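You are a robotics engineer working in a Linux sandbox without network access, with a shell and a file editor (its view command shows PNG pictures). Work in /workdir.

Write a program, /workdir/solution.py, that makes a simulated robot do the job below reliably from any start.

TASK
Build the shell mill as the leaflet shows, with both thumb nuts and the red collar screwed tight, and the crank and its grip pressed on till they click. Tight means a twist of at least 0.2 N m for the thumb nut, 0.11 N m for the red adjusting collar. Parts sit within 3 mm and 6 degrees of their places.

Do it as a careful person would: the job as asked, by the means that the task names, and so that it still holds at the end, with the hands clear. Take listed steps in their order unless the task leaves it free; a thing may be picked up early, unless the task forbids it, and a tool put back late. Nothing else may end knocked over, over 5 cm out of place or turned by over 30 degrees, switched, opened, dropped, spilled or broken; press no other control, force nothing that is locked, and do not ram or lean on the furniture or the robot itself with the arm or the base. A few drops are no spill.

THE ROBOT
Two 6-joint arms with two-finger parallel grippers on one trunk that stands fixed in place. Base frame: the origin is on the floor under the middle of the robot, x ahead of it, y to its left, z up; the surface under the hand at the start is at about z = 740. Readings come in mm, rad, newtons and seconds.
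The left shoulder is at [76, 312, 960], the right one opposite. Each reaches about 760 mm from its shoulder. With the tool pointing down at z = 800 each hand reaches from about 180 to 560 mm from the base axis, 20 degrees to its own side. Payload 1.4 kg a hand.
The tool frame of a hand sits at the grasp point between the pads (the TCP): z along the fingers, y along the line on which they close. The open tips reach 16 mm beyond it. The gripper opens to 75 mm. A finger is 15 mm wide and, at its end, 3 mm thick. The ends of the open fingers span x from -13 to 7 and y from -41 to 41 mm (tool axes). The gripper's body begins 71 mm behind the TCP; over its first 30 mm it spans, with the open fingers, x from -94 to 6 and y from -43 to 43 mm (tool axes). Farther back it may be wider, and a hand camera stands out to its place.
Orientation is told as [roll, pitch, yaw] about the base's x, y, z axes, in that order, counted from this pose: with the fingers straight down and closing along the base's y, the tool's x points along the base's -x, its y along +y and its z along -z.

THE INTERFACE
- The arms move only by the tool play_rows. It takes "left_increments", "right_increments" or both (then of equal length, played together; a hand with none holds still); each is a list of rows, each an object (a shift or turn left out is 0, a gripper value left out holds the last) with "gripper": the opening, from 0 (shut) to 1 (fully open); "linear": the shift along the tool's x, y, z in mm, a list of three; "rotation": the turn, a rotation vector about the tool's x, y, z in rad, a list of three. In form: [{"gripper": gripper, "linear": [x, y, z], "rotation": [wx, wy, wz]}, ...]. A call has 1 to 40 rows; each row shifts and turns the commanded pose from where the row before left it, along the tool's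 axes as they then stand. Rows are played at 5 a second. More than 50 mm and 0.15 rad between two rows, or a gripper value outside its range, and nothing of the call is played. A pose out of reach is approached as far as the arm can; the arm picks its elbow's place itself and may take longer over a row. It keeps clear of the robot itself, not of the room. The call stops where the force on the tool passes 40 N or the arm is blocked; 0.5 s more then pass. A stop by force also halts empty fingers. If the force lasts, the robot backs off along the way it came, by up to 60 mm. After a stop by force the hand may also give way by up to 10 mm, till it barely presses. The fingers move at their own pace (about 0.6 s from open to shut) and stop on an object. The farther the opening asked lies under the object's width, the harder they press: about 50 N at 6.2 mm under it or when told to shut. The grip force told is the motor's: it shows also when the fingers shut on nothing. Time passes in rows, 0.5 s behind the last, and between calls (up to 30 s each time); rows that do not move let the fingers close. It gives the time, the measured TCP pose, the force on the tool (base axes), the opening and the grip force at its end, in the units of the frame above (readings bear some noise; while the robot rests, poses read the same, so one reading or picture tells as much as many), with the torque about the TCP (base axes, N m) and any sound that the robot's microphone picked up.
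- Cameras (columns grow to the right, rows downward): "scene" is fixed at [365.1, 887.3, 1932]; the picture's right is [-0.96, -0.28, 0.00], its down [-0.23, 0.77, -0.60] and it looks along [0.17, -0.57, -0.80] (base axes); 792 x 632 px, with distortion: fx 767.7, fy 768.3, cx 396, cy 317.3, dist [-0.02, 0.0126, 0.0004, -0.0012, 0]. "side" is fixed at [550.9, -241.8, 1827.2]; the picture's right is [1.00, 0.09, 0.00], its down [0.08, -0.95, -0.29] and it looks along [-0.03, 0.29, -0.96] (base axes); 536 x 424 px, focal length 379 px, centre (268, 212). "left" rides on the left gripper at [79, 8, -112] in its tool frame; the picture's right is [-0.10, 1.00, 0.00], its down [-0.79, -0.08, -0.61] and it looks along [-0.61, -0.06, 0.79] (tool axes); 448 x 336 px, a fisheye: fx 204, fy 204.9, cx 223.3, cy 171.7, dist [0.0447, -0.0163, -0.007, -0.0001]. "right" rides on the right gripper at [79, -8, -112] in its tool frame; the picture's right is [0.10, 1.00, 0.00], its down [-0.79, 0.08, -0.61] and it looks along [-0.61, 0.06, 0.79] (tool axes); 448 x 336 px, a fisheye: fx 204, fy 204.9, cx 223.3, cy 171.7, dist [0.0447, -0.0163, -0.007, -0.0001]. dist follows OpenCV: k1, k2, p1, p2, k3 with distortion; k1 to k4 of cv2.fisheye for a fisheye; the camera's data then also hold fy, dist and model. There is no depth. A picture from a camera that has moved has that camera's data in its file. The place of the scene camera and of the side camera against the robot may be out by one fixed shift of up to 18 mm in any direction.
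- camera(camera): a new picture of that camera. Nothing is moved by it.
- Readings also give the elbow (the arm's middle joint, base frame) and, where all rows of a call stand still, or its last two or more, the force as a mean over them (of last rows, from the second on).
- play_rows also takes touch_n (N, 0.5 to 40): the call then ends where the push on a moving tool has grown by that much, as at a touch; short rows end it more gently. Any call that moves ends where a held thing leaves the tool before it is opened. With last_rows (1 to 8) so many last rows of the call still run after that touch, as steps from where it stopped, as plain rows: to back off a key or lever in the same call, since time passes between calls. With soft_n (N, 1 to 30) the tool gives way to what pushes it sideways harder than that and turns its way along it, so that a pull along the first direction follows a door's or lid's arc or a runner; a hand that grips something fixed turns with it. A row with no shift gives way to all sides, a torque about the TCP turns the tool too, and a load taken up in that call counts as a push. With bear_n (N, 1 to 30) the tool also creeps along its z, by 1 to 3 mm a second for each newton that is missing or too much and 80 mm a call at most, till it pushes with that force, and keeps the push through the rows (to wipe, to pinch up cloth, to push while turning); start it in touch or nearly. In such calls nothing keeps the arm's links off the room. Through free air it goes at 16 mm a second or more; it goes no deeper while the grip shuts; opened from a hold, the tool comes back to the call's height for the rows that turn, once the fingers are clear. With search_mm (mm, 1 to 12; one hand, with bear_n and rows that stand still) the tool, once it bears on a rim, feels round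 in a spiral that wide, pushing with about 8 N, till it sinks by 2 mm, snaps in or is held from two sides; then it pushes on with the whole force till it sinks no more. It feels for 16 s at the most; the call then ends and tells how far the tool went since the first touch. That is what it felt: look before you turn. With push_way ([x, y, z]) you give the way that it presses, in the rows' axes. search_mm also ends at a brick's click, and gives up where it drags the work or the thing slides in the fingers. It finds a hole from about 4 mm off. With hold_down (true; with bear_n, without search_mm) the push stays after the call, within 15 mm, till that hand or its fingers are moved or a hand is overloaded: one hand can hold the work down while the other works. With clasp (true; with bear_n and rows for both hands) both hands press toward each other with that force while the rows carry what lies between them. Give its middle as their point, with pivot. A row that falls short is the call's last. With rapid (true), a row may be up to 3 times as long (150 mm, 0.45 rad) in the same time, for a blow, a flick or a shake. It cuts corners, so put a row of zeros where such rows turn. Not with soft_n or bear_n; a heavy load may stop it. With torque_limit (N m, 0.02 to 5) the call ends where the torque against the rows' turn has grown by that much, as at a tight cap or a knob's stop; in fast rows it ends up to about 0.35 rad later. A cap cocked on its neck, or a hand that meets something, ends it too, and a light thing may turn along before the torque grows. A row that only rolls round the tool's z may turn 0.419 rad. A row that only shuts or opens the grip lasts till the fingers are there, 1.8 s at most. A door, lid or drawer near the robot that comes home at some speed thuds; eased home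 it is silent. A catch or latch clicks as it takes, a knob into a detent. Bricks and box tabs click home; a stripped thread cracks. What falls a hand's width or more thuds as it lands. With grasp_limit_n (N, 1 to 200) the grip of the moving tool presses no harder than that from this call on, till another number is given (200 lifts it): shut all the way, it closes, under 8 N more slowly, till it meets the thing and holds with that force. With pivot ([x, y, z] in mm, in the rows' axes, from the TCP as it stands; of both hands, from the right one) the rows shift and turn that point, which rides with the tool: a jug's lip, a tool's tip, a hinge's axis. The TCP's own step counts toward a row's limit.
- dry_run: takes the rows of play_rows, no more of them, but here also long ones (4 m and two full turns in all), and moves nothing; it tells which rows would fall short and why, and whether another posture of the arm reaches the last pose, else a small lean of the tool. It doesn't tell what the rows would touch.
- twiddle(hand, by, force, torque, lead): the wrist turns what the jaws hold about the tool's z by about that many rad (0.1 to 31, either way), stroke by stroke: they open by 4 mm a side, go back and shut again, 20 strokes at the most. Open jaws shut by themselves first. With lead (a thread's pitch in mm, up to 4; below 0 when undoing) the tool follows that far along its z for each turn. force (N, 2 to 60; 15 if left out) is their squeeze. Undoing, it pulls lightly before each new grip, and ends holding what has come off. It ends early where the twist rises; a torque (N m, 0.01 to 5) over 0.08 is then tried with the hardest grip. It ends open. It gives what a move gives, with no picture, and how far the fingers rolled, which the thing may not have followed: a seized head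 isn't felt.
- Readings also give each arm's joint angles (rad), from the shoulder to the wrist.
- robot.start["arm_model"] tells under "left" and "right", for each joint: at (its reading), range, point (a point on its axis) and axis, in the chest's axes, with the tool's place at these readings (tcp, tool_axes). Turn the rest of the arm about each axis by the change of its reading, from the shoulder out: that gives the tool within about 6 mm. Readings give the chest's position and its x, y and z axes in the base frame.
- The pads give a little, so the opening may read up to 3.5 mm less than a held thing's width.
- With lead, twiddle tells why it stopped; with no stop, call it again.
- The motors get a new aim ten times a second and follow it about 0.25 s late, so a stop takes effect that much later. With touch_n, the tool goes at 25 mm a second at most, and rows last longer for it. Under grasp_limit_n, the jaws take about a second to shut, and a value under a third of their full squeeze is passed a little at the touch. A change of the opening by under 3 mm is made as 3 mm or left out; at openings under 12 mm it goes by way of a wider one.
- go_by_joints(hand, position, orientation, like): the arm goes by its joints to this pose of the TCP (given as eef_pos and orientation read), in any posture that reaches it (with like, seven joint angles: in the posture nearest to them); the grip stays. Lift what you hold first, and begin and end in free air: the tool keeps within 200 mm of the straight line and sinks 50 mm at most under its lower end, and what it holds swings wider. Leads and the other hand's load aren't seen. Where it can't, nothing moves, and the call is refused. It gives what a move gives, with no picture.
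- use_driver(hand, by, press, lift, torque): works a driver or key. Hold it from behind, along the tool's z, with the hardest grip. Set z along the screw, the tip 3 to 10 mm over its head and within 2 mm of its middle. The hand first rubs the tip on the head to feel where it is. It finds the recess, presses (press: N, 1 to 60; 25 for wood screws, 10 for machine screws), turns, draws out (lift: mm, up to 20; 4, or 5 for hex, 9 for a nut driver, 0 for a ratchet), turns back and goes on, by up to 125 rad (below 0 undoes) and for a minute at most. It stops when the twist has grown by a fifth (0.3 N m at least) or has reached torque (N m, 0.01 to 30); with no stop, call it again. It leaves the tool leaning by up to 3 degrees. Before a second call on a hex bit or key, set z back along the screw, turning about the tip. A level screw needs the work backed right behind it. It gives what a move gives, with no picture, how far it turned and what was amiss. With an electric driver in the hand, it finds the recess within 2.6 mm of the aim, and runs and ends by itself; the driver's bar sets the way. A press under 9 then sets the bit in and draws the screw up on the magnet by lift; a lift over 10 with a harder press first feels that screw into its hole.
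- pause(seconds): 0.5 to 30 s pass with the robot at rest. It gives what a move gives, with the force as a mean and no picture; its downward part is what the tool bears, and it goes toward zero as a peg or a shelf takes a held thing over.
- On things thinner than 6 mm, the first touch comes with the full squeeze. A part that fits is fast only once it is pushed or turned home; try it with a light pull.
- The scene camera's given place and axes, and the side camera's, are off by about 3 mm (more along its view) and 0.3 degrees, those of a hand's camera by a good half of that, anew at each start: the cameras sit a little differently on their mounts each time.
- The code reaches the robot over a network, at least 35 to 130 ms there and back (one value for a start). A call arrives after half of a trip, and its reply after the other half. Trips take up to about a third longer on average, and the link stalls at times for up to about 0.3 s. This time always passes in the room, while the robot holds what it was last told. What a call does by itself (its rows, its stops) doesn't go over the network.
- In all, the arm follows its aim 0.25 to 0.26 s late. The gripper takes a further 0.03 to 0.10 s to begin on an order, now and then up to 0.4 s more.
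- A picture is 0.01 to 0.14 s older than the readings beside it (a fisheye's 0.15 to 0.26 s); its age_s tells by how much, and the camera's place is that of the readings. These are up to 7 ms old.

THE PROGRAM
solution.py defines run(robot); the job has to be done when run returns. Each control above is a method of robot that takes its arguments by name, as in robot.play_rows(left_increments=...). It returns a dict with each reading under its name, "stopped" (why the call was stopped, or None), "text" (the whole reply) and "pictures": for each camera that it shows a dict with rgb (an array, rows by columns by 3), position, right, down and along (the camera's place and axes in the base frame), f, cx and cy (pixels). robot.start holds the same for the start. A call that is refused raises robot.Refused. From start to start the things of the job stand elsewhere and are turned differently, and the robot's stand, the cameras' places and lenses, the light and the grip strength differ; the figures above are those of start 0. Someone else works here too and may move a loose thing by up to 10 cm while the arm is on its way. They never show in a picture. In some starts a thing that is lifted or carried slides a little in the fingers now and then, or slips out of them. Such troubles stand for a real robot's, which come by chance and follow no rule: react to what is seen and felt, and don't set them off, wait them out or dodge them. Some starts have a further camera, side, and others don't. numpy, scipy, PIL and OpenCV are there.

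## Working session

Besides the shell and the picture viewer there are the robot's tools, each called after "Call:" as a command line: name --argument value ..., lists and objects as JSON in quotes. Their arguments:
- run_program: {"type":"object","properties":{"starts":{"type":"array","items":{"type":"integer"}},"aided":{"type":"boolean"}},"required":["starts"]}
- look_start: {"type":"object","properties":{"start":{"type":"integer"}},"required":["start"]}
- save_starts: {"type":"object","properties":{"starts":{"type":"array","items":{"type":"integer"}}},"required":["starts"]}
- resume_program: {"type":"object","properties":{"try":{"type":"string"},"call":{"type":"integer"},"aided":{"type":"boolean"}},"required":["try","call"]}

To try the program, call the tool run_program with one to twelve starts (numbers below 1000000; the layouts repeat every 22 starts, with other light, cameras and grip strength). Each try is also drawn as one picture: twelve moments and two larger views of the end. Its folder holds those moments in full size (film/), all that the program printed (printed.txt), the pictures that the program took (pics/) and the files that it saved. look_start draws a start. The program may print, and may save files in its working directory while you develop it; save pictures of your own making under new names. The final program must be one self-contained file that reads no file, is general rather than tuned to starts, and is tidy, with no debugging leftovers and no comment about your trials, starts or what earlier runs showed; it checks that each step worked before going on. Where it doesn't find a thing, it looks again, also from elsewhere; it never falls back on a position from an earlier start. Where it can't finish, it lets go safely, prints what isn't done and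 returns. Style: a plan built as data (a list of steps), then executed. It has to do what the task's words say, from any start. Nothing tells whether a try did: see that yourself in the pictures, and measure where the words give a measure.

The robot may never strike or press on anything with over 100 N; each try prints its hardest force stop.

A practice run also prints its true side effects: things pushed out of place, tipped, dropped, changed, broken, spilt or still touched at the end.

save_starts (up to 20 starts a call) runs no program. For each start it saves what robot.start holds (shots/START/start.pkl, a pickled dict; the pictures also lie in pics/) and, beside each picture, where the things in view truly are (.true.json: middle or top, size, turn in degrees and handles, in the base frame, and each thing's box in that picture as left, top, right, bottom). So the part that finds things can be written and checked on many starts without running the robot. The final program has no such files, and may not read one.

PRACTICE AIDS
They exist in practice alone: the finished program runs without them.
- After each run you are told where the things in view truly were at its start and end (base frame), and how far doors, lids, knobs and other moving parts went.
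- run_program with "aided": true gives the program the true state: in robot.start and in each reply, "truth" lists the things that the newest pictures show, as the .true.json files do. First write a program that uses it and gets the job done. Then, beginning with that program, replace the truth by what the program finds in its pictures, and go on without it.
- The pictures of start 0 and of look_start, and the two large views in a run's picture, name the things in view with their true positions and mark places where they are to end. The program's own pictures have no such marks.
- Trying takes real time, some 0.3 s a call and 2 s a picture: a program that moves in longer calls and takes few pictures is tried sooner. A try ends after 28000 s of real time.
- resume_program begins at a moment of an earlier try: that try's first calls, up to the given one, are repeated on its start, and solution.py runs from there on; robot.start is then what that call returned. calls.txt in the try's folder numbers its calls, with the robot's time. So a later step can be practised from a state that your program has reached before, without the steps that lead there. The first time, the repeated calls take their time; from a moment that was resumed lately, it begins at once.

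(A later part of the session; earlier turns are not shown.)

```bash
cd /workdir && cat src/fit.py dev.py exp6.py
```

```text
# ---------------------------------------------------------------- fitting parts to the mill

STAGE, HARDEST_PUSH = 15.0, 34.0
HEADINGS = np.arange(120, -121, -5) * DEGREE


@dataclass
class Gate:
    """A narrow place on a part's way: where its origin is then, in the frame of a guide, and how far off it may be."""
    guide: str
    point: tuple
    leeway: float = 1.1


@dataclass
class Step:
    """A step of the leaflet: the skill that does it, the part, and its seat in the mill's frame.

    slack is how far short of its seat the part may be let go, travel how far it is pushed or screwed after it is
    set on, lead its thread's pitch, and twist what makes it tight (N m)."""
    skill: str
    part: str
    seat: tuple
    gates: tuple
    slack: float = 0.0
    travel: float = 0.0
    lead: float = 0.0
    twist: float = 0.0


def sits(place, seat, travel):
    """Tells whether a pose is that of a seat, or lies up to travel above it."""
    off = inverse(seat) @ place
    return norm(off[:3, 3] - UP * np.clip(off[2, 3], 0, travel)) < 3 and lean_of(off) < (8 if travel else 5)


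class Fitter(Bench):
    """Fits parts to the mill with one hand while the other hand's camera watches from the side."""

    def seat_of(self, step):
        return self.mill.pose @ pose(position=step.seat)

    def gate_pose(self, gate, seat):
        return pose(seat[:3, :3], apply({"base": self.mill, **self.parts}[gate.guide].pose, gate.point))

    def post_watcher(self, arm, places):
        """Brings the other hand's camera to where it shows the held part in all these poses, from the side."""
        body, watcher = arm.held, self.other(arm)
        if watcher.gap > 5:
            watcher.set_gap(0.0)
        ahead = unit((body.middle - arm.camera[:3, 3]) * [1, 1, 0])
        points = apply(places, body.shape.skin[::1 + len(body.shape.skin) // 10]).reshape(-1, 3)
        space = Space(self, watcher, other_joints=[arm.joints, *arm.joints_at(places @ inverse(body.local))])
        self.travel(watcher, space.viewpoints(points, lambda offsets: norm(offsets) / 90 + 3 * (
            unit(offsets * [1, 1, 0]) @ ahead) ** 2 + 2 * abs(unit(offsets)[:, 2] - 0.45))[:6])

    def observe(self, arm, guide=None):
        """Finds the held part with both cameras, and a guide that can lean or swing."""
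        views = [self.look(name) for name in self.arms]
        if arm.held:
            self.track(arm, views)
        if guide in self.parts:
            body = self.parts[guide]
            if guide == "spindle":
                body.put(self.mill.pose @ pose(position=SPINDLE_SEAT), tilt=1.5, level=0.4, height=0.3)
            body.doubt(level=0.3, yaw=4.0)
            support = self.lock(views, [body])[body]
            print(f"  guide {support:.2f}", apply(inverse(self.mill.pose) @ body.pose, (0, 0, 146 * (guide == "spindle"))))  #DEV
        return views

    def advance(self, arm, place, back, pace):
        """Moves the held part to a pose in short stages, till it is there or sticks; gives by how much it misses."""
        body = arm.held
        length = (body.pose - place)[:3, 3] @ back
        for left in np.linspace(length, 0, 2 + int(abs(length) / STAGE))[1:]:
            self.steer(arm, shifted(place, back * left), pace=pace, free=False)
            if (body.pose - place)[:3, 3] @ back > left + 4:
                break
        return (body.pose - place)[:3, 3]

    def ease_in(self, arm, place, back, pace, forces):
        """Advances the held part; where it sticks, pushes it on and toward its line. Tells if it got there."""
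        body = arm.held
        for force in (*forces, None):
            miss = self.advance(arm, place, back, pace)
            print("  sink", miss, turn_vector(body.pose @ inverse(place)) / DEGREE)  #DEV
            if miss @ back < 3.5 or force is None:
                return miss @ back < 3.5
            aside = miss - back * (miss @ back)
            arm.exert(shifted(place, back * (miss @ back - 2)) @ inverse(body.local), [0.4, 0.8, 1, 1, 0.6, 0.3],
                      force=-force * (back + 0.4 * aside / max(norm(aside), 1.5)))
            print("  bore", (body.pose - place)[:3, 3])  #DEV

    def pass_gate(self, arm, gate, seat, back):
        """Lines the held part up before a gate, always coming from farther back, and moves it through."""
        body = arm.held
        for leeway in gate.leeway + np.linspace(0, 1.2, 8):
            if (body.pose - self.gate_pose(gate, seat))[:3, 3] @ back < 10:
                self.steer(arm, shifted(self.gate_pose(gate, seat), back * 16), free=False)
            self.steer(arm, shifted(self.gate_pose(gate, seat), back * 5), pace=3.0)
            self.observe(arm, gate.guide)
            place = self.gate_pose(gate, seat)
            miss = (body.pose - place)[:3, 3]
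            print("  gate miss", miss, turn_vector(body.pose @ inverse(seat)) / DEGREE)  #DEV
            beyond = shifted(place, -back * min(8.0, (place - seat)[:3, 3] @ back))
            if norm(np.cross(miss, back)) < leeway and self.ease_in(arm, beyond, back, 2.0, [2.5] * (gate.guide != "spindle")):
                return
        raise Setback(f"the {body.name} doesn't go on")

    def bring(self, step, goal, keep_clear=()):
        """Fetches a step's part and takes it through the gates to a stop; gives the move that did it."""
        body, back = self.parts[step.part], unit(goal.way)
        move = self.fetch(body, [goal], keep_clear)
        arm, entry = move.arm, shifted(move.place, goal.way)
        first = self.gate_pose(step.gates[0], move.place)
        self.carry(arm, shifted(entry, UP * 25 * (1 - back[2])))
        self.post_watcher(arm, np.array([shifted(first, 8 * back), first, shifted(move.place, back * move.short)]))
        self.observe(arm, step.gates[0].guide)
        try:
            for gate in step.gates:
                self.pass_gate(arm, gate, move.place, back)
            self.ease_in(arm, shifted(move.place, back * move.short), back, 5.0, (2.5, 2.5, 4.0))
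            print("  lowered", (inverse(self.mill.pose) @ body.pose)[:3, 3], "short", move.short)  #DEV
            if (body.pose - move.place)[:3, 3] @ back > move.short + 6:
                raise Setback(f"the {body.name} sticks short of its place")
        except Setback:
            if arm.held:
                self.advance(arm, entry, -back, 6.0)
            raise
        return move

    def way_down(self, step):
        """The stop where a step's part comes to rest, with a way that begins above all that stands under it."""
        rest = shifted(self.seat_of(step), UP * step.travel)
        height = max((self.gate_pose(step.gates[0], rest) - rest)[2, 3] + 20, self.headroom(self.parts[step.part], rest))
        return Stop(rest, UP * height, step.slack)

    def check_seat(self, body, seat, views, travel=0.0):
        """Makes sure that the views show a part on its seat, or up to travel above it; then it counts as fitted."""
        body.score = self.lock(views, [body])[body]
        print("  seated", (inverse(self.mill.pose) @ body.pose)[:3, 3], turn_vector(inverse(seat) @ body.pose) / DEGREE, round(body.score, 2))  #DEV
        body.fitted = body.score > SUPPORTED and sits(body.pose, seat, travel)
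        if not body.fitted:
            body.put(None)
            raise Setback(f"the {body.name} doesn't sit in its place")

    def leave(self, arm, rest, travel=0.0):
        """Lets go of a part and checks that it comes to rest as it should, up to travel above its seat."""
        body = arm.held
        try:
            self.let_go(arm, 5 * UP - 25 * arm.tool[:3, 2])
        finally:
            body.put(None)
        views = self.observe(arm)
        body.put(rest, level=1.0, height=3.0, yaw=4.0, tilt=1.5)
        self.check_seat(body, shifted(rest, -UP * travel), views, travel)
        self.park(self.other(arm))

    @contextmanager
    def holding(self, body, move, seat):
        """Holds a part that the mill bears, and whatever happens leaves it there."""
        self.take(body, move)
        move.arm.lag.take_load(0.0)
        try:
            yield
        finally:
            if move.arm.held:
                self.leave(move.arm, seat)

    def find_on_mill(self, step):
        """Looks for a part on its seat and on its way there; it stays unknown if it isn't seen."""
        body, seat = self.parts[step.part], self.seat_of(step)
        way = (self.gate_pose(step.gates[0], seat) - seat)[:3, 3]
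        places = shifted(seat, np.outer(np.arange(0, norm(way) + 4, 3), unit(way)))
        points, views = apply(places, [body.pivot])[:, 0], []
        for arm in self.arms.values():
            arm.set_gap(0.0)
            views += [self.view(arm, points, lambda offsets: norm(offsets) / 90 + 4 * abs(unit(offsets)[:, 2] - rise))
                      for rise in (0.7, 0.3)]
        fits = [refine(views, body.shape, place, self.things, spreads(tilt=4, yaw=6, level=2, height=2)) for place in places]
        print("  on mill", np.array([support for _, support in fits]))  #DEV
        place, body.score = max(fits, key=lambda fit: fit[1])
        if body.score > 0.33:
            body.put(place, level=1.0, height=1.0, yaw=3.0, tilt=2.0)
            body.fitted = sits(place, seat, step.travel)
            print("  found", (inverse(self.mill.pose) @ place)[:3, 3], turn_vector(inverse(seat) @ place) / DEGREE, body.fitted)  #DEV

    def recover(self, step):
        """After a setback: frees the hands, and looks on the mill for a part that was last seen there."""
        self.unsettle()
        self.free_hands()
        body = self.parts[step.part]
        if not body.known and body.last_seen is not None and norm((body.last_seen - self.seat_of(step)[:3, 3])[:2]) < 60:
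            self.find_on_mill(step)

    def perform(self, step):
        getattr(self, step.skill)(step)
        if step.travel:
            self.unsettle()

    def lower(self, step):
        """Brings a part down to where it rests."""
        if not self.parts[step.part].fitted:
            move = self.bring(step, self.way_down(step))
            self.leave(move.arm, move.place, step.travel)

    def swing_of(self, body):
        """How far the crank or its grip is swung round the spindle from where it belongs."""
        x, y, _ = apply(inverse(self.mill.pose) @ body.pose, 2 * body.pivot)
        return math.atan2(x, -y)

    def true_up(self, arm):
        """Swings the held crank or grip round the spindle to where it belongs."""
        self.post_watcher(arm, arm.held.pose[None])
        goal = arm.tool
        for _ in range(5):
            self.observe(arm)
            swing = self.swing_of(arm.held)
            print("  swing", round(swing / DEGREE, 1), (inverse(self.mill.pose) @ arm.held.pose)[:3, 3])  #DEV
            if abs(swing) < 0.015:
                break
            goal = turned(goal, -UP * np.clip(swing, -0.15, 0.15), self.mill.pose[:3, 3])
            arm.glide(goal, pace=3.0, free=False)

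    def push_home(self, arm):
        """Pushes the held part down in ever harder pulses till it clicks."""
        body, might, arm.clicks = arm.held, min(HARDEST_PUSH, arm.might(arm.joints)), 0
        for force in (14, min(24, might), might, might, might + 4, might + 8):
            if arm.held and not body.clicked:
                ramp = np.linspace(1 / force, 1, 2 + int(force / (7 if force <= might else 15)))
                with suppress(Setback):
                    arm.exert(arm.tool, [*ramp, *ramp[::-1], 0], force=-force * UP)
                body.clicked = arm.clicks > 0
                print("  press", force, body.clicked, arm.held and (inverse(self.mill.pose) @ body.pose)[:3, 3])  #DEV

    def press(self, step):
        """Sets a part on its pin, takes it in the firmest hold and pushes it home."""
        self.lower(step)
        body, seat = self.parts[step.part], self.seat_of(step)
        stop = Stop(body.pose, UP * 30, push=HARDEST_PUSH)
        move = Router(self, body).first_move(stop, [stop], list)
        with self.holding(body, move, seat):
            self.push_home(move.arm)
            if not (body.clicked and move.arm.held):
                raise Setback(f"the {body.name} doesn't click home")
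            self.true_up(move.arm)
        if abs(self.swing_of(body)) > 0.033:
            raise Setback(f"the {body.name} has swung aside")

    def slide(self, step):
        """Sets the drawer into its opening, then takes it by the knob and slides it home."""
        body, seat, back = self.parts[step.part], self.seat_of(step), -self.mill.pose[:3, 0]
        rest, gate = shifted(seat, back * step.travel), self.gate_pose(step.gates[0], seat)
        goal = Stop(shifted(rest, UP * (gate - rest)[2, 3]), back * ((gate - rest)[:3, 3] @ back + 16), slack=1.0)
        if not body.known or norm(np.cross((body.pose - seat)[:3, 3], back)) > 5:
            swept = self.clear_way(body, shifted(goal.place, np.outer([0, 0.5, 1], goal.way)))
            arm = self.bring(step, goal, [swept]).arm
            self.steer(arm, shifted(rest, -UP), pace=2.0, free=False)
            self.let_go(arm, UP * 35)
            body.put(rest, level=2.0, yaw=2.0, tilt=0.3, height=0.3)
            self.park(self.other(arm))
        self.confirm(body)
        move = Router(self, body).first_move(Stop(body.pose, UP * 35), [Stop(seat, back * step.travel)], list)
        with self.holding(body, move, seat):
            self.ease_in(move.arm, shifted(seat, -8 * back), back, 5.0, [4.0])
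            self.steer(move.arm, shifted(body.pose, -back), free=False)

    def screw(self, step):
        """Sets a part on its thread and runs it down; if the step names a twist, also tightens it."""
        self.lower(step)
        body, seat = self.parts[step.part], self.seat_of(step)
        turner = Turner(self, body, seat)
        turner.run_down(step)
        turner.arm.glide(shifted(turner.arm.tool, 5 * UP - 25 * turner.arm.tool[:3, 2]), gap=turner.bite.width + SPARE_GAP)
        body.doubt(level=1.0, height=2.0, tilt=1.0)
        self.check_seat(body, seat, [self.look(turner.arm.name)])


class Turner:
    """Screws a part down an upright thread, stroke by stroke, with the arm that can swing farthest round it."""

    def __init__(self, world, body, seat):
        self.world, self.body, self.seat = world, body, seat
        self.bite = Bite(body.kind.bites[0].point + 2.2 * UP, body.kind.bites[0].width)
        strokes = [stroke for arm in world.arms.values() for stroke in self.strokes(arm)]
        if not strokes:
            raise Setback(f"no hand can turn the {body.name}")
        self.arm, self.pitch, self.first, self.last = max(strokes, key=lambda stroke: stroke[2] - stroke[3] - stroke[1])
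        self.heading = (self.first + self.last) / 2
        print("  stroke", self.arm.name, self.pitch / DEGREE, self.first / DEGREE, self.last / DEGREE)  #DEV

    def strokes(self, arm):
        """The swings that an arm has reach and room for: the arm, the hand's pitch, its first and last heading."""
        space = Space(self.world, arm, [self.body], [self.world.other(arm).home])
        for pitch in np.radians([35, 40, 45, 50, 55]):
            tools = self.seat @ self.bite.tools(HEADINGS, np.full_like(HEADINGS, pitch))
            fits = np.max([strain(arm, arm.joints_at(shifted(tools, UP * height))) for height in (0, 10)], 0) < 1
            if fits.any():
                fits[fits] = space.room(arm.joints_at(tools[fits]), self.bite.width + SPARE_GAP) > 3
            for first, end in np.flatnonzero(np.diff(fits, prepend=False, append=False)).reshape(-1, 2):
                yield arm, pitch, HEADINGS[first] - 0.1, HEADINGS[end - 1] + 0.1

    @property
    def height(self):
        return (self.body.pose - self.seat)[2, 3]

    @property
    def twist(self):
        return self.arm.reply[self.arm.name + "_wrist_torque"][2]

    def swing(self, heading, **options):
        shares = np.sin(np.linspace(0, math.pi / 2, 3 + int(abs(heading - self.heading) / 0.2))[1:]) ** 2
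        headings, self.heading = self.heading + (heading - self.heading) * shares, heading
        tools = self.body.pose @ self.bite.tools(headings, np.full_like(headings, self.pitch))
        self.arm.follow(self.arm.joints_at(tools), rapid=True, **options)

    def turns_freely(self, pieces):
        """Makes a stroke in a light grip; ends it where the part resists or slips between the jaws."""
        for index, heading in enumerate(np.linspace(self.heading, self.last, pieces + 1)[1:]):
            gap = self.arm.gap
            self.swing(heading, free=False, **({} if index else dict(gap=0.0, grasp_limit_n=10)))
            print("   piece", self.twist, self.arm.gap, (self.arm.tool - self.body.pose @ self.bite.tools(heading, self.pitch))[:3, 3])  #DEV
            if self.twist > 0.2 or (index and abs(self.arm.gap - gap) > 0.45):
                return False
        return True

    def tighten(self, twist):
        """Twists ever harder in a firm grip; tells if the part withstands well over the twist before the stroke ends."""
        arm, wish, felt = self.arm, twist + 0.21, [0.0]
        arm.set_gap(0.0, grasp_limit_n=FULL_SQUEEZE)
        start, effort, angle = arm.tool, 1.8 * wish, 0.0
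        while min(felt[-2:]) < wish and len(felt) < 16 and self.heading + angle > self.last - 0.12:
            arm.exert(turned(start, UP * angle, self.seat[:3, 3]), [1, 1], twist=-UP * effort)
            before, angle = angle, turn_vector(arm.tool @ inverse(start))[2]
            felt.append(self.twist)
            print("   tighten", round(effort, 2), self.twist, round(angle / DEGREE, 1), arm.gap, arm.reply[arm.name + "_wrist_force"])  #DEV
            if abs(angle - before) < 0.035:
                effort = np.clip(effort + 1.2 * (wish + 0.06 - self.twist), effort, 4 * wish)
        self.heading += angle
        arm.exert(turned(start, UP * angle, self.seat[:3, 3]), [0])
        return min(felt[-2:]) >= wish

    def run_down(self, step):
        """Turns the part till it is tight, or with no twist asked till it is at the height of its seat."""
        arm, body, sink = self.arm, self.body, step.lead * (self.first - self.last) / (2 * math.pi)
        body.put(shifted(self.seat, UP * self.height), level=0.3, height=0.5)
        self.world.reach_for(arm, body, self.bite.tools(self.heading, self.pitch), self.bite.width)
        for count in range(8 + int(1.5 * self.height / sink)):
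            self.swing(self.first, gap=self.bite.width + SPARE_GAP)
            near = self.height < 2.2
            if near or count % 3 == 0:
                body.doubt(height=0.6)
                self.world.lock([self.world.look(arm.name)], [body])
                print("  height", count, round(self.height, 2), (arm.tool - body.pose @ self.bite.tools(self.heading, self.pitch))[:3, 3], arm.reply["t"])  #DEV
            if not step.twist and self.height < 0.9:
                return
            if not self.turns_freely(3 if near and step.twist else 1) and near and (not step.twist or self.tighten(step.twist)):
                return
            body.local = shifted(body.local, -UP * sink)
        raise Setback(f"the {body.name} doesn't come tight")
import pickle,builtins,traceback
np.set_printoptions(precision=2,suppress=True,linewidth=200,legacy='1.25')
LOG=open('log.txt','w');NC=[0];PICS=[];NP=[0]
def print(*a,**k): builtins.print(f"[{NC[0]}]",*a,**k,file=LOG,flush=True)
def crop(v,c,half,n=300,pts=()):
    c=np.array(c);o=v.pose[:3,3];a=unit(c-o);r=unit(np.cross(a,UP)) if abs(a[2])<.97 else unit(np.cross(a,[1,0,0]));d=np.cross(a,r)
    g=np.linspace(-half,half,n);P=c+g[None,:,None]*r+g[:,None,None]*d
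    uv=v.project(P).astype('f');im=cv2.remap(v.rgb,uv[...,0],uv[...,1],cv2.INTER_CUBIC)[...,::-1].copy()
    for P in pts:
        Q=(P-o)/((P-o)@a)[:,None]*np.linalg.norm(c-o)
        for u in (np.c_[Q@r,Q@d]/half+1)/2*(n-1):
            if abs(u).max()<5000: cv2.circle(im,tuple(int(x*8) for x in u),4,(255,255,0),-1,cv2.LINE_AA,3)
    return im
class Rb:
    def __init__(s,r): s.r=r;s.start=r.start;s.Refused=r.Refused
    def __getattr__(s,n):
        def f(**k):
            o=getattr(s.r,n)(**k);NC[0]+=1
            if o.get('stopped'): print('STOPPED',o['stopped'])
            for l in o['text'].split('\n'):
                if n!='camera' and l and not l.startswith(('t:','left_','right_','chest ','left joints allow','right joints allow','stop')): print('TEXT',l)
            return o
        return f
FOCUS=[None];TRACE=[];REC=[]
_snap=World.snap
def flush(w):
    while PICS:
        v,n,mot=PICS.pop(0)
        if v.name in SIDE and np.allclose(mot,w.arms[v.name].motors): v.pose=w.cameras[v.name].camera
        REC.append(dict(call=n,name=v.name,pose=v.pose,things={b.name:b.pose for b in w.things},focus=FOCUS[0],tools={h:(a.tool,a.gap) for h,a in w.arms.items()}))
def snap(w,name):
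    v=_snap(w,name);PICS.append((v,NC[0],w.arms[name].motors.copy() if name in SIDE else 0));return v
World.snap=snap
WW=[None];_play=Arm.play
def play(a,*x,**k): flush(WW[0]);return _play(a,*x,**k)
Arm.play=play
def hp(t): return f"h{math.atan2(-t[0,1],t[1,1])/DEGREE:.0f} p{math.atan2(-t[2,0],-t[2,2])/DEGREE:.0f}"
_fm=Router.first_move
def fm(s,*a,**k):
    t=time.process_time();m=_fm(s,*a,**k);print('  move',m.arm.name,m.bite.point,'from',apply(inverse(s.world.mill.pose),s.body.middle).round(),hp(s.body.pose@m.grasp),'to',(inverse(s.world.mill.pose)@m.place)[:3,3].round(),hp(m.place@m.grasp),'short',m.short,'cpu %.1f'%(time.process_time()-t));return m
Router.first_move=fm
def checkpoint(w,tag):
    flush(w);nm=lambda b:b and b.name
    S=dict(call=NC[0],cov=w.belief.cov,world={k:v for k,v in vars(w).items() if k not in('robot','belief','arms','cameras','mill','plank','parts')},
      bodies=[{k:(nm(v) if k=='holder' else v) for k,v in vars(b).items() if k not in('belief','kind','shape')} for b in w.belief.members if isinstance(b,Body)],
      arms={h:{k:(nm(v) if k=='held' else (v.values,v.belief.cov,v.anchor.local) if k=='lag' else v) for k,v in vars(a).items() if k not in('robot','world','belief','lens','fingers','error','reply','bite')} for h,a in w.arms.items()},cams=list(w.cameras),pics=PIC0[0])
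    pickle.dump(S,open(f'ck_{tag.replace(" ","_")}.pkl','wb'));print('CHECKPOINT',tag,'t',max(a.reply['t'] for a in w.arms.values()),'cpu %.0f'%time.process_time())
PIC0=[None]
def begin(robot,cls,names,ck=None):
    rb=Rb(robot)
    if ck:
        S=pickle.load(open(ck,'rb'));rb.start={**robot.start,'pictures':S['pics']};NC[0]=S['call']
        if 'left_eef_pos' not in rb.start: rb.start={**rb.pause(seconds=.5),'pictures':S['pics']}
    PIC0[0]={k:{**p,'rgb':np.zeros(p['rgb'].shape[:2]+(0,),'u1')} for k,p in rb.start['pictures'].items()}
    w=WW[0]=cls(rb,names)
    if ck:
        w.belief.cov=S['cov'];vars(w).update(S['world'])
        for b,d in zip([b for b in w.belief.members if isinstance(b,Body)],S['bodies']): vars(b).update(d);b.holder=d['holder'] and w.arms[d['holder']]
        for h,a in w.arms.items():
            d=dict(S['arms'][h]);a.values[:]=d.pop('values');L=d.pop('lag')
            if 'aim' in d: L=(L[0],block_diag(L[1],np.zeros((6,6))),d.pop('aim'))
            a.lag.values,a.lag.belief.cov,a.lag.anchor.local=L;vars(a).update(d);a.held=d['held'] and w.parts[d['held']];a.refresh()
    return w
def finish():
    flush(WW[0]);pickle.dump(REC,open('rec.pkl','wb'));pickle.dump(TRACE,open('trace.pkl','wb'))
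NAMES=[k for k in KINDS if k!='nut']+['left nut','right nut']
class Cap(Exception): pass
def trouble_log(w):
    import sys
    print('   at',' '.join(f'{f.name}' for f in traceback.extract_tb(sys.exc_info()[2])[2:]))
    checkpoint(w,f'f{NC[0]}')
    if max(a.reply['t'] for a in w.arms.values())>CAP: raise Cap()
def run(robot):
    w=begin(robot,Fitter,NAMES,CK)
    try:
        if CK or persevere(w,w.prepare,lambda:None):
            for i in STEPS:
                s=PLAN[i];FOCUS[0]=s.part;checkpoint(w,str(i))
                if not persevere(w,lambda:w.perform(s),lambda:w.recover(s)):
                    print('GAVE UP',s.part)
                    if not persevere(w,w.free_hands,lambda:None) or s.part not in('drawer','brush','guard','sweeper','worm'): break
            persevere(w,w.free_hands,lambda:None)
    except Exception: print('CRASH',traceback.format_exc()[-900:])
    checkpoint(w,'end');finish()
```

```bash
cd /workdir && cat src/sight.py && cat off.py r3.py r1.py && cat sh.py
```

```text
# ---------------------------------------------------------------- matching shapes to pictures

SUPPORTED = 0.25


class Sight:
    """The edges of a placed shape that a view shows."""

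    def __init__(self, view, shape, place, blockers=(), spacing=2.5):
        self.view, self.middle, eye = view, apply(place, shape.middle), view.pose[:3, 3]
        self.range = norm(self.middle - eye)
        self.scale = self.range / view.focal[0]
        points, ways = shape.edges(apply(inverse(place), eye), spacing * self.scale)
        points, ways = apply(place, points), ways @ place[:3, :3].T
        uv, slopes = view.slopes(points)
        keep = np.flatnonzero(view.shows(uv))
        keep = keep[unhidden(eye, points[keep], blockers)]
        self.share = len(keep) / max(len(points), 1)
        self.points, self.uv, self.slopes = points[keep], uv[keep], slopes[keep]
        self.normals = unit(np.einsum("nij,nj->ni", self.slopes, ways[keep])[:, ::-1] * [1, -1])

    @cached_property
    def flow(self):
        """How each pixel moves with a turn and a shift of the shape (n x 2 x 6)."""
        return np.concatenate([np.cross((self.points - self.middle)[:, None], self.slopes), self.slopes], 2)

    @cached_property
    def floor(self):
        """The covariance of what no number of edge points can settle: errors of shape, light and lens."""
        size = max(norm(self.uv.std(0)), 1.0)
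        ray = unit(self.middle - self.view.pose[:3, 3])
        return block_diag(np.eye(3) * (0.25 / size) ** 2,
                          np.eye(3) * (0.08 + 0.15 * self.scale) ** 2 + np.outer(ray, ray) * (0.3 * self.range / size) ** 2)

    def gather(self, move, reach):
        """Finds the picture's edges near where the shape's lie after a move."""
        self.rows = np.einsum("ni,nij->nj", self.normals, self.flow)
        offsets, self.strengths = self.view.edge_marks(self.uv + self.flow @ move, self.normals, reach)
        self.offsets = offsets + (self.rows @ move)[:, None]

    def weigh(self, move, blur):
        """What the edges near a move tell about the move, in information form."""
        odds = self.strengths * np.exp(-0.5 * ((self.offsets - (self.rows @ move)[:, None]) / blur) ** 2)
        total = odds.sum(1)
        self.support = np.minimum(total, 1).mean()
        weighted = self.rows.T * total / (total + 0.3) / (0.3 + blur) ** 2
        weight, pull = weighted @ self.rows, weighted @ (dot(odds, self.offsets) / (total + 1e-9))
        damping = np.linalg.inv(np.eye(6) + weight @ self.floor)
        return damping @ weight, damping @ pull


def support_by(sights):
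    return sum(sight.support * len(sight.uv) for sight in sights) / max(sum(len(sight.uv) for sight in sights), 1)


def unhidden(eye, points, blockers):
    """Which points the eye sees past the blockers, given as (shape, pose)."""
    seen, reach, rays = np.ones(len(points), bool), norm(points - eye), unit(points - eye)
    if len(points) and len(blockers):
        middles = np.array([place[:3, :3] @ shape.middle + place[:3, 3] for shape, place in blockers]) - eye
        radii = np.array([shape.radius for shape, _ in blockers])
        along = rays @ middles.T
        nearest = np.clip(along, 0, reach[:, None])
        near = dot(middles, middles) - nearest * (2 * along - nearest) < radii ** 2
        for index in np.flatnonzero(near.any(0)):
            (shape, place), tested = blockers[index], np.flatnonzero(near[:, index] & seen)
            depth = shape.cast((eye - place[:3, 3]) @ place[:3, :3], rays[tested] @ place[:3, :3])[0]
            seen[tested] = depth > reach[tested] - 1.5
    return seen


def refine(views, shape, place, things, doubt):
    """Fits a shape's pose to views whose cameras are taken as right; gives the pose and its support."""
    blockers, cov, support = [(thing.shape, thing.pose) for thing in things], np.diag(doubt ** 2), 0.0
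    for blurs in ((1.8, 1.4, 1.1), (1.1, 0.8, 0.7, 0.7)):
        sights = [sight for view in views if len((sight := Sight(view, shape, place, blockers + view.hands)).uv) > 7]
        if not sights:
            break
        move = np.zeros(6)
        for sight in sights:
            sight.gather(move, 4.0)
        for blur in blurs:
            weight, pull = (sum(terms) for terms in zip(*(sight.weigh(move, blur) for sight in sights)))
            move = cov @ np.linalg.solve(np.eye(6) + weight @ cov, pull)
        place = shifted(turned(place, move[:3], sights[0].middle), move[3:])
        support = support_by(sights)
    return place, support


def root_of(cov):
    values, vectors = np.linalg.eigh(cov)
    return vectors * np.sqrt(np.maximum(values, 0))


def anneal(score, sway, blurs, random, crowd=500):
    """The best standard-normal numbers by a score; one unit of each moves the pixels by its sway."""
    draws = random.normal(size=(crowd * (6 if sway.max() > 8 else 2), len(sway))) * 1.3
    draws[0] = 0
    for blur in blurs:
        best = draws[np.argsort(0.003 * dot(draws, draws) - score(draws.astype(np.float32), blur))[:30]]
        steps = random.normal(size=(crowd, len(sway))) / np.sqrt(4 + 2 * (sway / blur) ** 2)
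        draws = np.vstack([best, best[(random.random(crowd) ** 2 * 30).astype(int)] + steps])
    return best[0]


class FixedCamera(Body):
    """A camera in the room; like an arm, it tells its pose and how that follows from the errors."""

    def __init__(self, belief, name, picture):
        super().__init__(belief, name, None, View(name, picture).told)
        self.doubt(tilt=0.5, yaw=0.5, level=12.0, height=12.0)

    @property
    def camera(self):
        return self.pose

    def motion(self, point, lens=True):
        return super().motion(point)


class World:
    """The arms, the cameras and the things on the bench, kept up to date from pictures."""

    def __init__(self, robot, names):
        self.robot, self.belief, self.random = robot, Belief(), np.random.default_rng(0)
        self.arms = {hand: Arm(self, hand) for hand in SIDE}
        self.cameras = {name: self.arms.get(name) or FixedCamera(self.belief, name, picture)
                        for name, picture in robot.start["pictures"].items()}
        self.mill, self.plank = Body(self.belief, "base", MILL), Body(self.belief, "board", PLANK)
        self.parts = {name: Body(self.belief, name, KINDS[name.split()[-1]]) for name in names}
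        self.leaflet, self.setbacks = ([-160.0, -120.0], [260.0, 115.0]), 0

    @property
    def things(self):
        return [body for body in (self.mill, *self.parts.values()) if body.known]

    def other(self, arm):
        return next(each for each in self.arms.values() if each is not arm)

    def whims(self, count):
        """Random costs that grow with each setback, so that a new attempt goes another way."""
        return self.random.normal(size=count) * 0.5 * min(self.setbacks, 4) if self.setbacks else 0.0

    def floor(self, points):
        """The height of the table, the board or the mill's foot plate under points."""
        flat = apply(inverse(self.mill.pose), points)[..., :2]
        on_board, on_plate = (np.all((flat > low) & (flat < high), -1) for low, high in (BOARD, PLATE))
        return self.mill.pose[2, 3] + BOARD_THICKNESS * (on_board - 1.0) + PLATE_THICKNESS * on_plate

    def open_air(self, points):
        """How far points lie over the bench and short of the leaflet."""
        x, y, z = np.moveaxis(apply(inverse(self.mill.pose), points), -1, 0)
        return np.minimum(points[..., 2] - self.floor(points), np.interp(y, *self.leaflet) + LEAFLET_LEAN * z - x)

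    def hands(self):
        return [each for arm in self.arms.values() for each in arm.hand_at(arm.tool)]

    def sight(self, view, body):
        view.pose = self.cameras[view.name].camera
        others = [(thing.shape, thing.pose) for thing in self.things if thing is not body]
        return Sight(view, body.shape, body.pose, others + self.hands())

    def snap(self, name):
        time.sleep(0.3)
        view = View(name, self.robot.camera(camera=name)["pictures"][name])
        if name in self.arms:
            self.arms[name].moved([self.arms[name].motors_at(view.told @ inverse(self.arms[name].mount))])
        view.pose, view.hands = self.cameras[name].camera, self.hands()
        return view

    def lock(self, views, bodies):
        """Fits bodies and cameras to the newest views together; gives how well the pictures support each body."""
        belief, change = self.belief, np.zeros(len(self.belief.cov))
        for breadth in (1.0, 0.35, 0.12, 0.0):
            owners = {sight: body for view in views for body in bodies if len((sight := self.sight(view, body)).uv) > 7}
            if not owners:
                belief.nudge(-change)
                return dict.fromkeys(bodies, 0.0)
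            link = np.vstack([body.motion(sight.middle) - self.cameras[sight.view.name].motion(sight.middle, lens=True)
                              for sight, body in owners.items()])
            cov = link @ belief.cov @ link.T
            move, travel = self.rough_move(list(owners), root_of(cov) * breadth)
            if travel < 3.0:
                break
            step = belief.cov @ link.T @ np.linalg.solve(cov + 1e-9 * np.diag(np.diag(cov) + 1e-6), move)
            belief.nudge(step)
            change += step
        belief.nudge(-change)
        made = link @ change
        for sight, own in zip(owners, move.reshape(-1, 6)):
            sight.gather(own, 4.0)
        for blur in (1.5, 1.1, 0.8, 0.6, 0.6):
            weights, pulls = zip(*(sight.weigh(own, blur) for sight, own in zip(owners, move.reshape(-1, 6))))
            trusted = np.repeat([sight.support > SUPPORTED for sight in owners], 6)
            weight = block_diag(*weights) * trusted
            pull = np.concatenate(pulls) * trusted + weight @ made
            move = cov @ np.linalg.solve(np.eye(len(cov)) + weight @ cov, pull) - made
        belief.fuse(link, weight, pull)
        for view in views:
            view.pose = self.cameras[view.name].camera
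        return {body: support_by([sight for sight in owners if owners[sight] is body]) for body in bodies}

    def rough_move(self, sights, root):
        """Searches the moves that the doubts allow; gives the best one and how many pixels it spans."""
        stride = 1 + sum(len(sight.uv) for sight in sights) // 300
        marks = [(sight.view, sight.uv[::stride], sight.normals[::stride], sight.flow[::stride] @ own)
                 for sight, own in zip(sights, np.split(root, len(sights)))]
        across = np.vstack([np.einsum("ni,nij->nj", normals, flow) for _, _, normals, flow in marks])
        _, sway, ways = np.linalg.svd(across / math.sqrt(len(across)), full_matrices=False)
        if sway[0] < 0.8:
            return np.zeros(len(root)), 0.0
        sway, ways = sway[sway > 0.3][:7], ways[sway > 0.3][:7]
        marks = [(view, np.float32(uv), normals, np.float32(flow @ ways.T).reshape(-1, len(sway)).T)
                 for view, uv, normals, flow in marks]

        def score(draws, blur):
            return sum(view.edge_score(uv + (draws @ flow).reshape(len(draws), -1, 2), normals, blur).sum(1)
                       for view, uv, normals, flow in marks) / len(across)

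        best = anneal(score, sway, [b for b in np.repeat(BLURS, 2) if b < 1.6 * sway[0]], self.random)
        return root @ (best @ ways), norm(best * sway)

    def in_view(self, view, body):
        middle = apply(inverse(view.pose), body.middle)
        size = body.shape.radius / norm(middle) * view.focal[0]
        return size > 8 and view.shows(view.pixels(middle), -size / 2)

    def look(self, name, skip=()):
        """Takes a picture and places the camera by the things that are known to stand still."""
        view = self.snap(name)
        marks = [body for body in self.things if body.still and body not in skip and self.in_view(view, body)]
        view.supports = self.lock([view], [self.plank] + marks)
        return view

    def find_mill(self, view):
        """Searches a view for the mill's base on its board; gives how well it fits and its pose."""
        best = pose(position=[520.0, 0.0, 749.0])
        for span, step, yaws, blur in ((220, 5.0, range(-12, 13, 6), 5.0), (25, 2.0, range(-4, 5), 2.5),
                                       (5, 0.5, np.arange(-1, 1.1, 0.25), 2.5)):
            line = np.arange(-span, span + 0.1, step)
            shifts, found = np.array(list(itertools.product(line, line, [0.0]))), []
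            for yaw in yaws:
                place = best @ pose(yawed(yaw * DEGREE))
                scores = 0.0
                for kind, worth in ((MILL, 1.0), (PLANK, 0.3)):
                    sight = Sight(view, kind.shape, place, spacing=10.0)
                    if len(sight.uv):
                        uv = view.project(sight.points + shifts[:, None])
                        scores = scores + worth * (view.edge_score(uv, sight.normals, blur) * view.shows(uv)).mean(1)
                found.append((np.max(scores), shifted(place, shifts[np.argmax(scores)])))
            fit, best = max(found, key=lambda each: each[0])
        return fit, best

from dv import *
import builtins
_d=open('dev.py').read().replace("LOG=open('log.txt','w')","LOG=sys.stdout")
exec(compile(_d,'dev.py','exec'))
class Fake:
    Refused=Exception
    start=pickle.load(open('shots/0/start.pkl','rb'))
def rundir(r): return f'runs/{r}' if os.path.isdir(f'runs/{r}') else sorted(glob.glob(f'runs/{r}*'))[-1]
def world(r,tag,cls=None):
    S=pickle.load(open(f'{rundir(r)}/ck_{tag}.pkl','rb'));names=[b['name'] for b in S['bodies']];names=names[names.index('board')+1:]
    return begin(Fake(),cls or Fitter,names,f'{rundir(r)}/ck_{tag}.pkl')
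from off import *
w=world('028_start0','0');M=w.mill.pose.copy()
for n,b in w.parts.items():
    if n not in HOLDERS: b.put(None)
def setmill(x,y):
    for a in w.arms.values(): a.error['stand'][:]=M[:3,3]-[x,y,749];a.refresh()
CASES=[(1,'top',123,-24,505,100),(2,'left nut',122,-11,555,-50),(3,'foot',126,-45,555,0),(8,'top',98,-51,505,50),(9,'left nut',116,-75,505,-50),(10,'left nut',127,-5,505,50),(14,'left nut',141,-55,505,-50),(18,'top',113,3,555,0),(21,'foot',100,-3,555,50),(6,'top',97,130,555,-50)]
w.leaflet=([0,1],[260,260])
if __name__=='__main__':
 H,P,R=(g.ravel()*DEGREE for g in np.meshgrid(np.arange(-180,180,10),np.arange(5,86,5),np.arange(-180,180,10)))
 for L,n,x,y,mx,my in CASES:
  b=w.parts[n];b.put(M@pose(position=(x,y,-9)));bite=b.kind.bites[0]
  for dx in (0,30):
    setmill(mx+dx,my);out=[]
    tools=pose(attitude(H,P)@yawed(R),apply(b.pose,bite.point))@pose(position=(0,0,-11))
    for a in w.arms.values():
        sp=Space(w,a,[b],[w.other(a).home]);j=a.joints_at(tools);ok=np.flatnonzero(np.isfinite(strain(a,j)))
        if not len(ok): continue
        ok=ok[sp.link_room(j[ok])>0]
        if not len(ok): continue
        room=np.concatenate([sp.room(j[k],bite.width+10,10.,np.nan) for k in np.array_split(ok,len(ok)//50+1)])
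        good=ok[room>2]
        if len(good):
            i=good[abs(tools[good,2,1]).argmin()];out.append(f"{a.name} n{len(good)} tilt{np.degrees(np.arcsin(tools[i,2,1])):.0f} h{H[i]/DEGREE:.0f} p{P[i]/DEGREE:.0f} r{R[i]/DEGREE:.0f} floor{sp.floor_room(tools[[i]],bite.width+10)[0]:.0f}")
        else: i=ok[room.argmax()];out.append(f"{a.name} none {room.max():.0f} h{H[i]/DEGREE:.0f} p{P[i]/DEGREE:.0f} r{R[i]/DEGREE:.0f}")
    builtins.print(L,n,dx,*out,sep=' | ')
  b.put(None)
# offline routing of the whole plan
from off import *
import io,contextlib,off,dv
SAID=[];dv.print=off.print=lambda *a:SAID.append(" ".join(map(str,a)))
def sim(r,only=None):
    w=world(r,'0');out=[]
    for s in PLAN[1:]:
        b=w.parts[s.part]
        if b.fitted: continue
        if s.part=='foot': w.parts['drawer'].put(w.seat_of(PLAN[0]))
        p=apply(inverse(w.mill.pose),b.middle).round();t=time.process_time()
        if not only or s.part in only:
          try:
            rests=[x for x in b.kind.rests if x[2,2]>b.pose[2,2]-0.25];R=Router(w,b);st=Stop(b.pose,UP*max(32.,w.headroom(b,b.pose)));goal=w.way_down(s)
            SAID.clear()
            m=R.first_move(st,[goal],lambda:w.halts(b,rests));x=SAID[0].split();c=float(x[-5])
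            if c>6: out.append(f"{s.part}({p[0]:.0f},{p[1]:.0f},t{lean_of(b.pose):.0f}):{c}/n{x[-3]}/{time.process_time()-t:.0f}s")
          except Setback: out.append(f"{s.part}({p[0]:.0f},{p[1]:.0f},t{lean_of(b.pose):.0f}):FAIL")
        b.put(w.seat_of(s));b.fitted=True
    builtins.print(r,w.mill.pose[:2,3].round(),*out,flush=True)
if __name__=='__main__':
    for r in sys.argv[1:]: sim(r)
# sh.py run calls(a-b,c) [half] [n] [overlay] [focus]
from dv import *
import json
def rundir(r): return f'runs/{r}' if os.path.isdir(f'runs/{r}') else sorted(glob.glob(f'runs/{r}*'))[-1]
def views(r):
    d=rundir(r);R=pickle.load(open(d+'/rec.pkl','rb'));F=[f for f in sorted(glob.glob(d+'/pics/*.png'),key=lambda f:int(os.path.basename(f).split('_')[0])) if not os.path.basename(f).startswith('000')]
    return list(zip(R,F[len(F)-len(R):]))
def getv(rec,f):
    J=json.load(open(f[:-3]+'json'));J['rgb']=cv2.imread(f)[...,::-1];v=View(rec['name'],J);v.pose=rec['pose']
    v.hands=[x for t,g in rec['tools'].values() for x in[(PALM.shape,t)]+[(FINGER.shape,t@pose(np.diag([1,s,1]),[0,s*g/2,0])) for s in(-1,1)]];return v
def shape(n): return MILL.shape if n=='base' else KINDS[n.split()[-1]].shape
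if __name__=='__main__':
    a=sys.argv[1:]+[None]*5;half=float(a[2] or 35);n=int(a[3] or 220);ov=int(a[4] or 1);ims=[];lb=[]
    rg=[[int(x) for x in p.split('-')] for p in a[1].split(',')]
    for rec,f in views(a[0]):
        if not any(r[0]<=rec['call']<=r[-1] for r in rg): continue
        v=getv(rec,f);T=rec['things'];fo=a[5] or rec['focus']
        if half==0: ims.append(v.rgb[::-1,::-1,::-1].copy());lb.append(f"{rec['call']}{rec['name'][0]}");continue
        c=apply(T[fo],shape(fo).middle) if fo in T else apply(T['base'],eval(fo))
        for o in ([0,1] if ov==2 else [ov]):
            pts=[Sight(v,shape(k),p,v.hands+[(shape(j),q) for j,q in T.items() if j!=k]).points for k,p in T.items() if norm(apply(p,shape(k).middle)-c)<150] if o else []
            ims.append(crop(v,c,half,n,pts));lb.append(f"{rec['call']}{rec['name'][0]}")
    if os.path.exists('v/a.jpg'): os.remove('v/a.jpg')
    mont(ims,'v/a.jpg',1800//ims[0].shape[1],1,lb)
```

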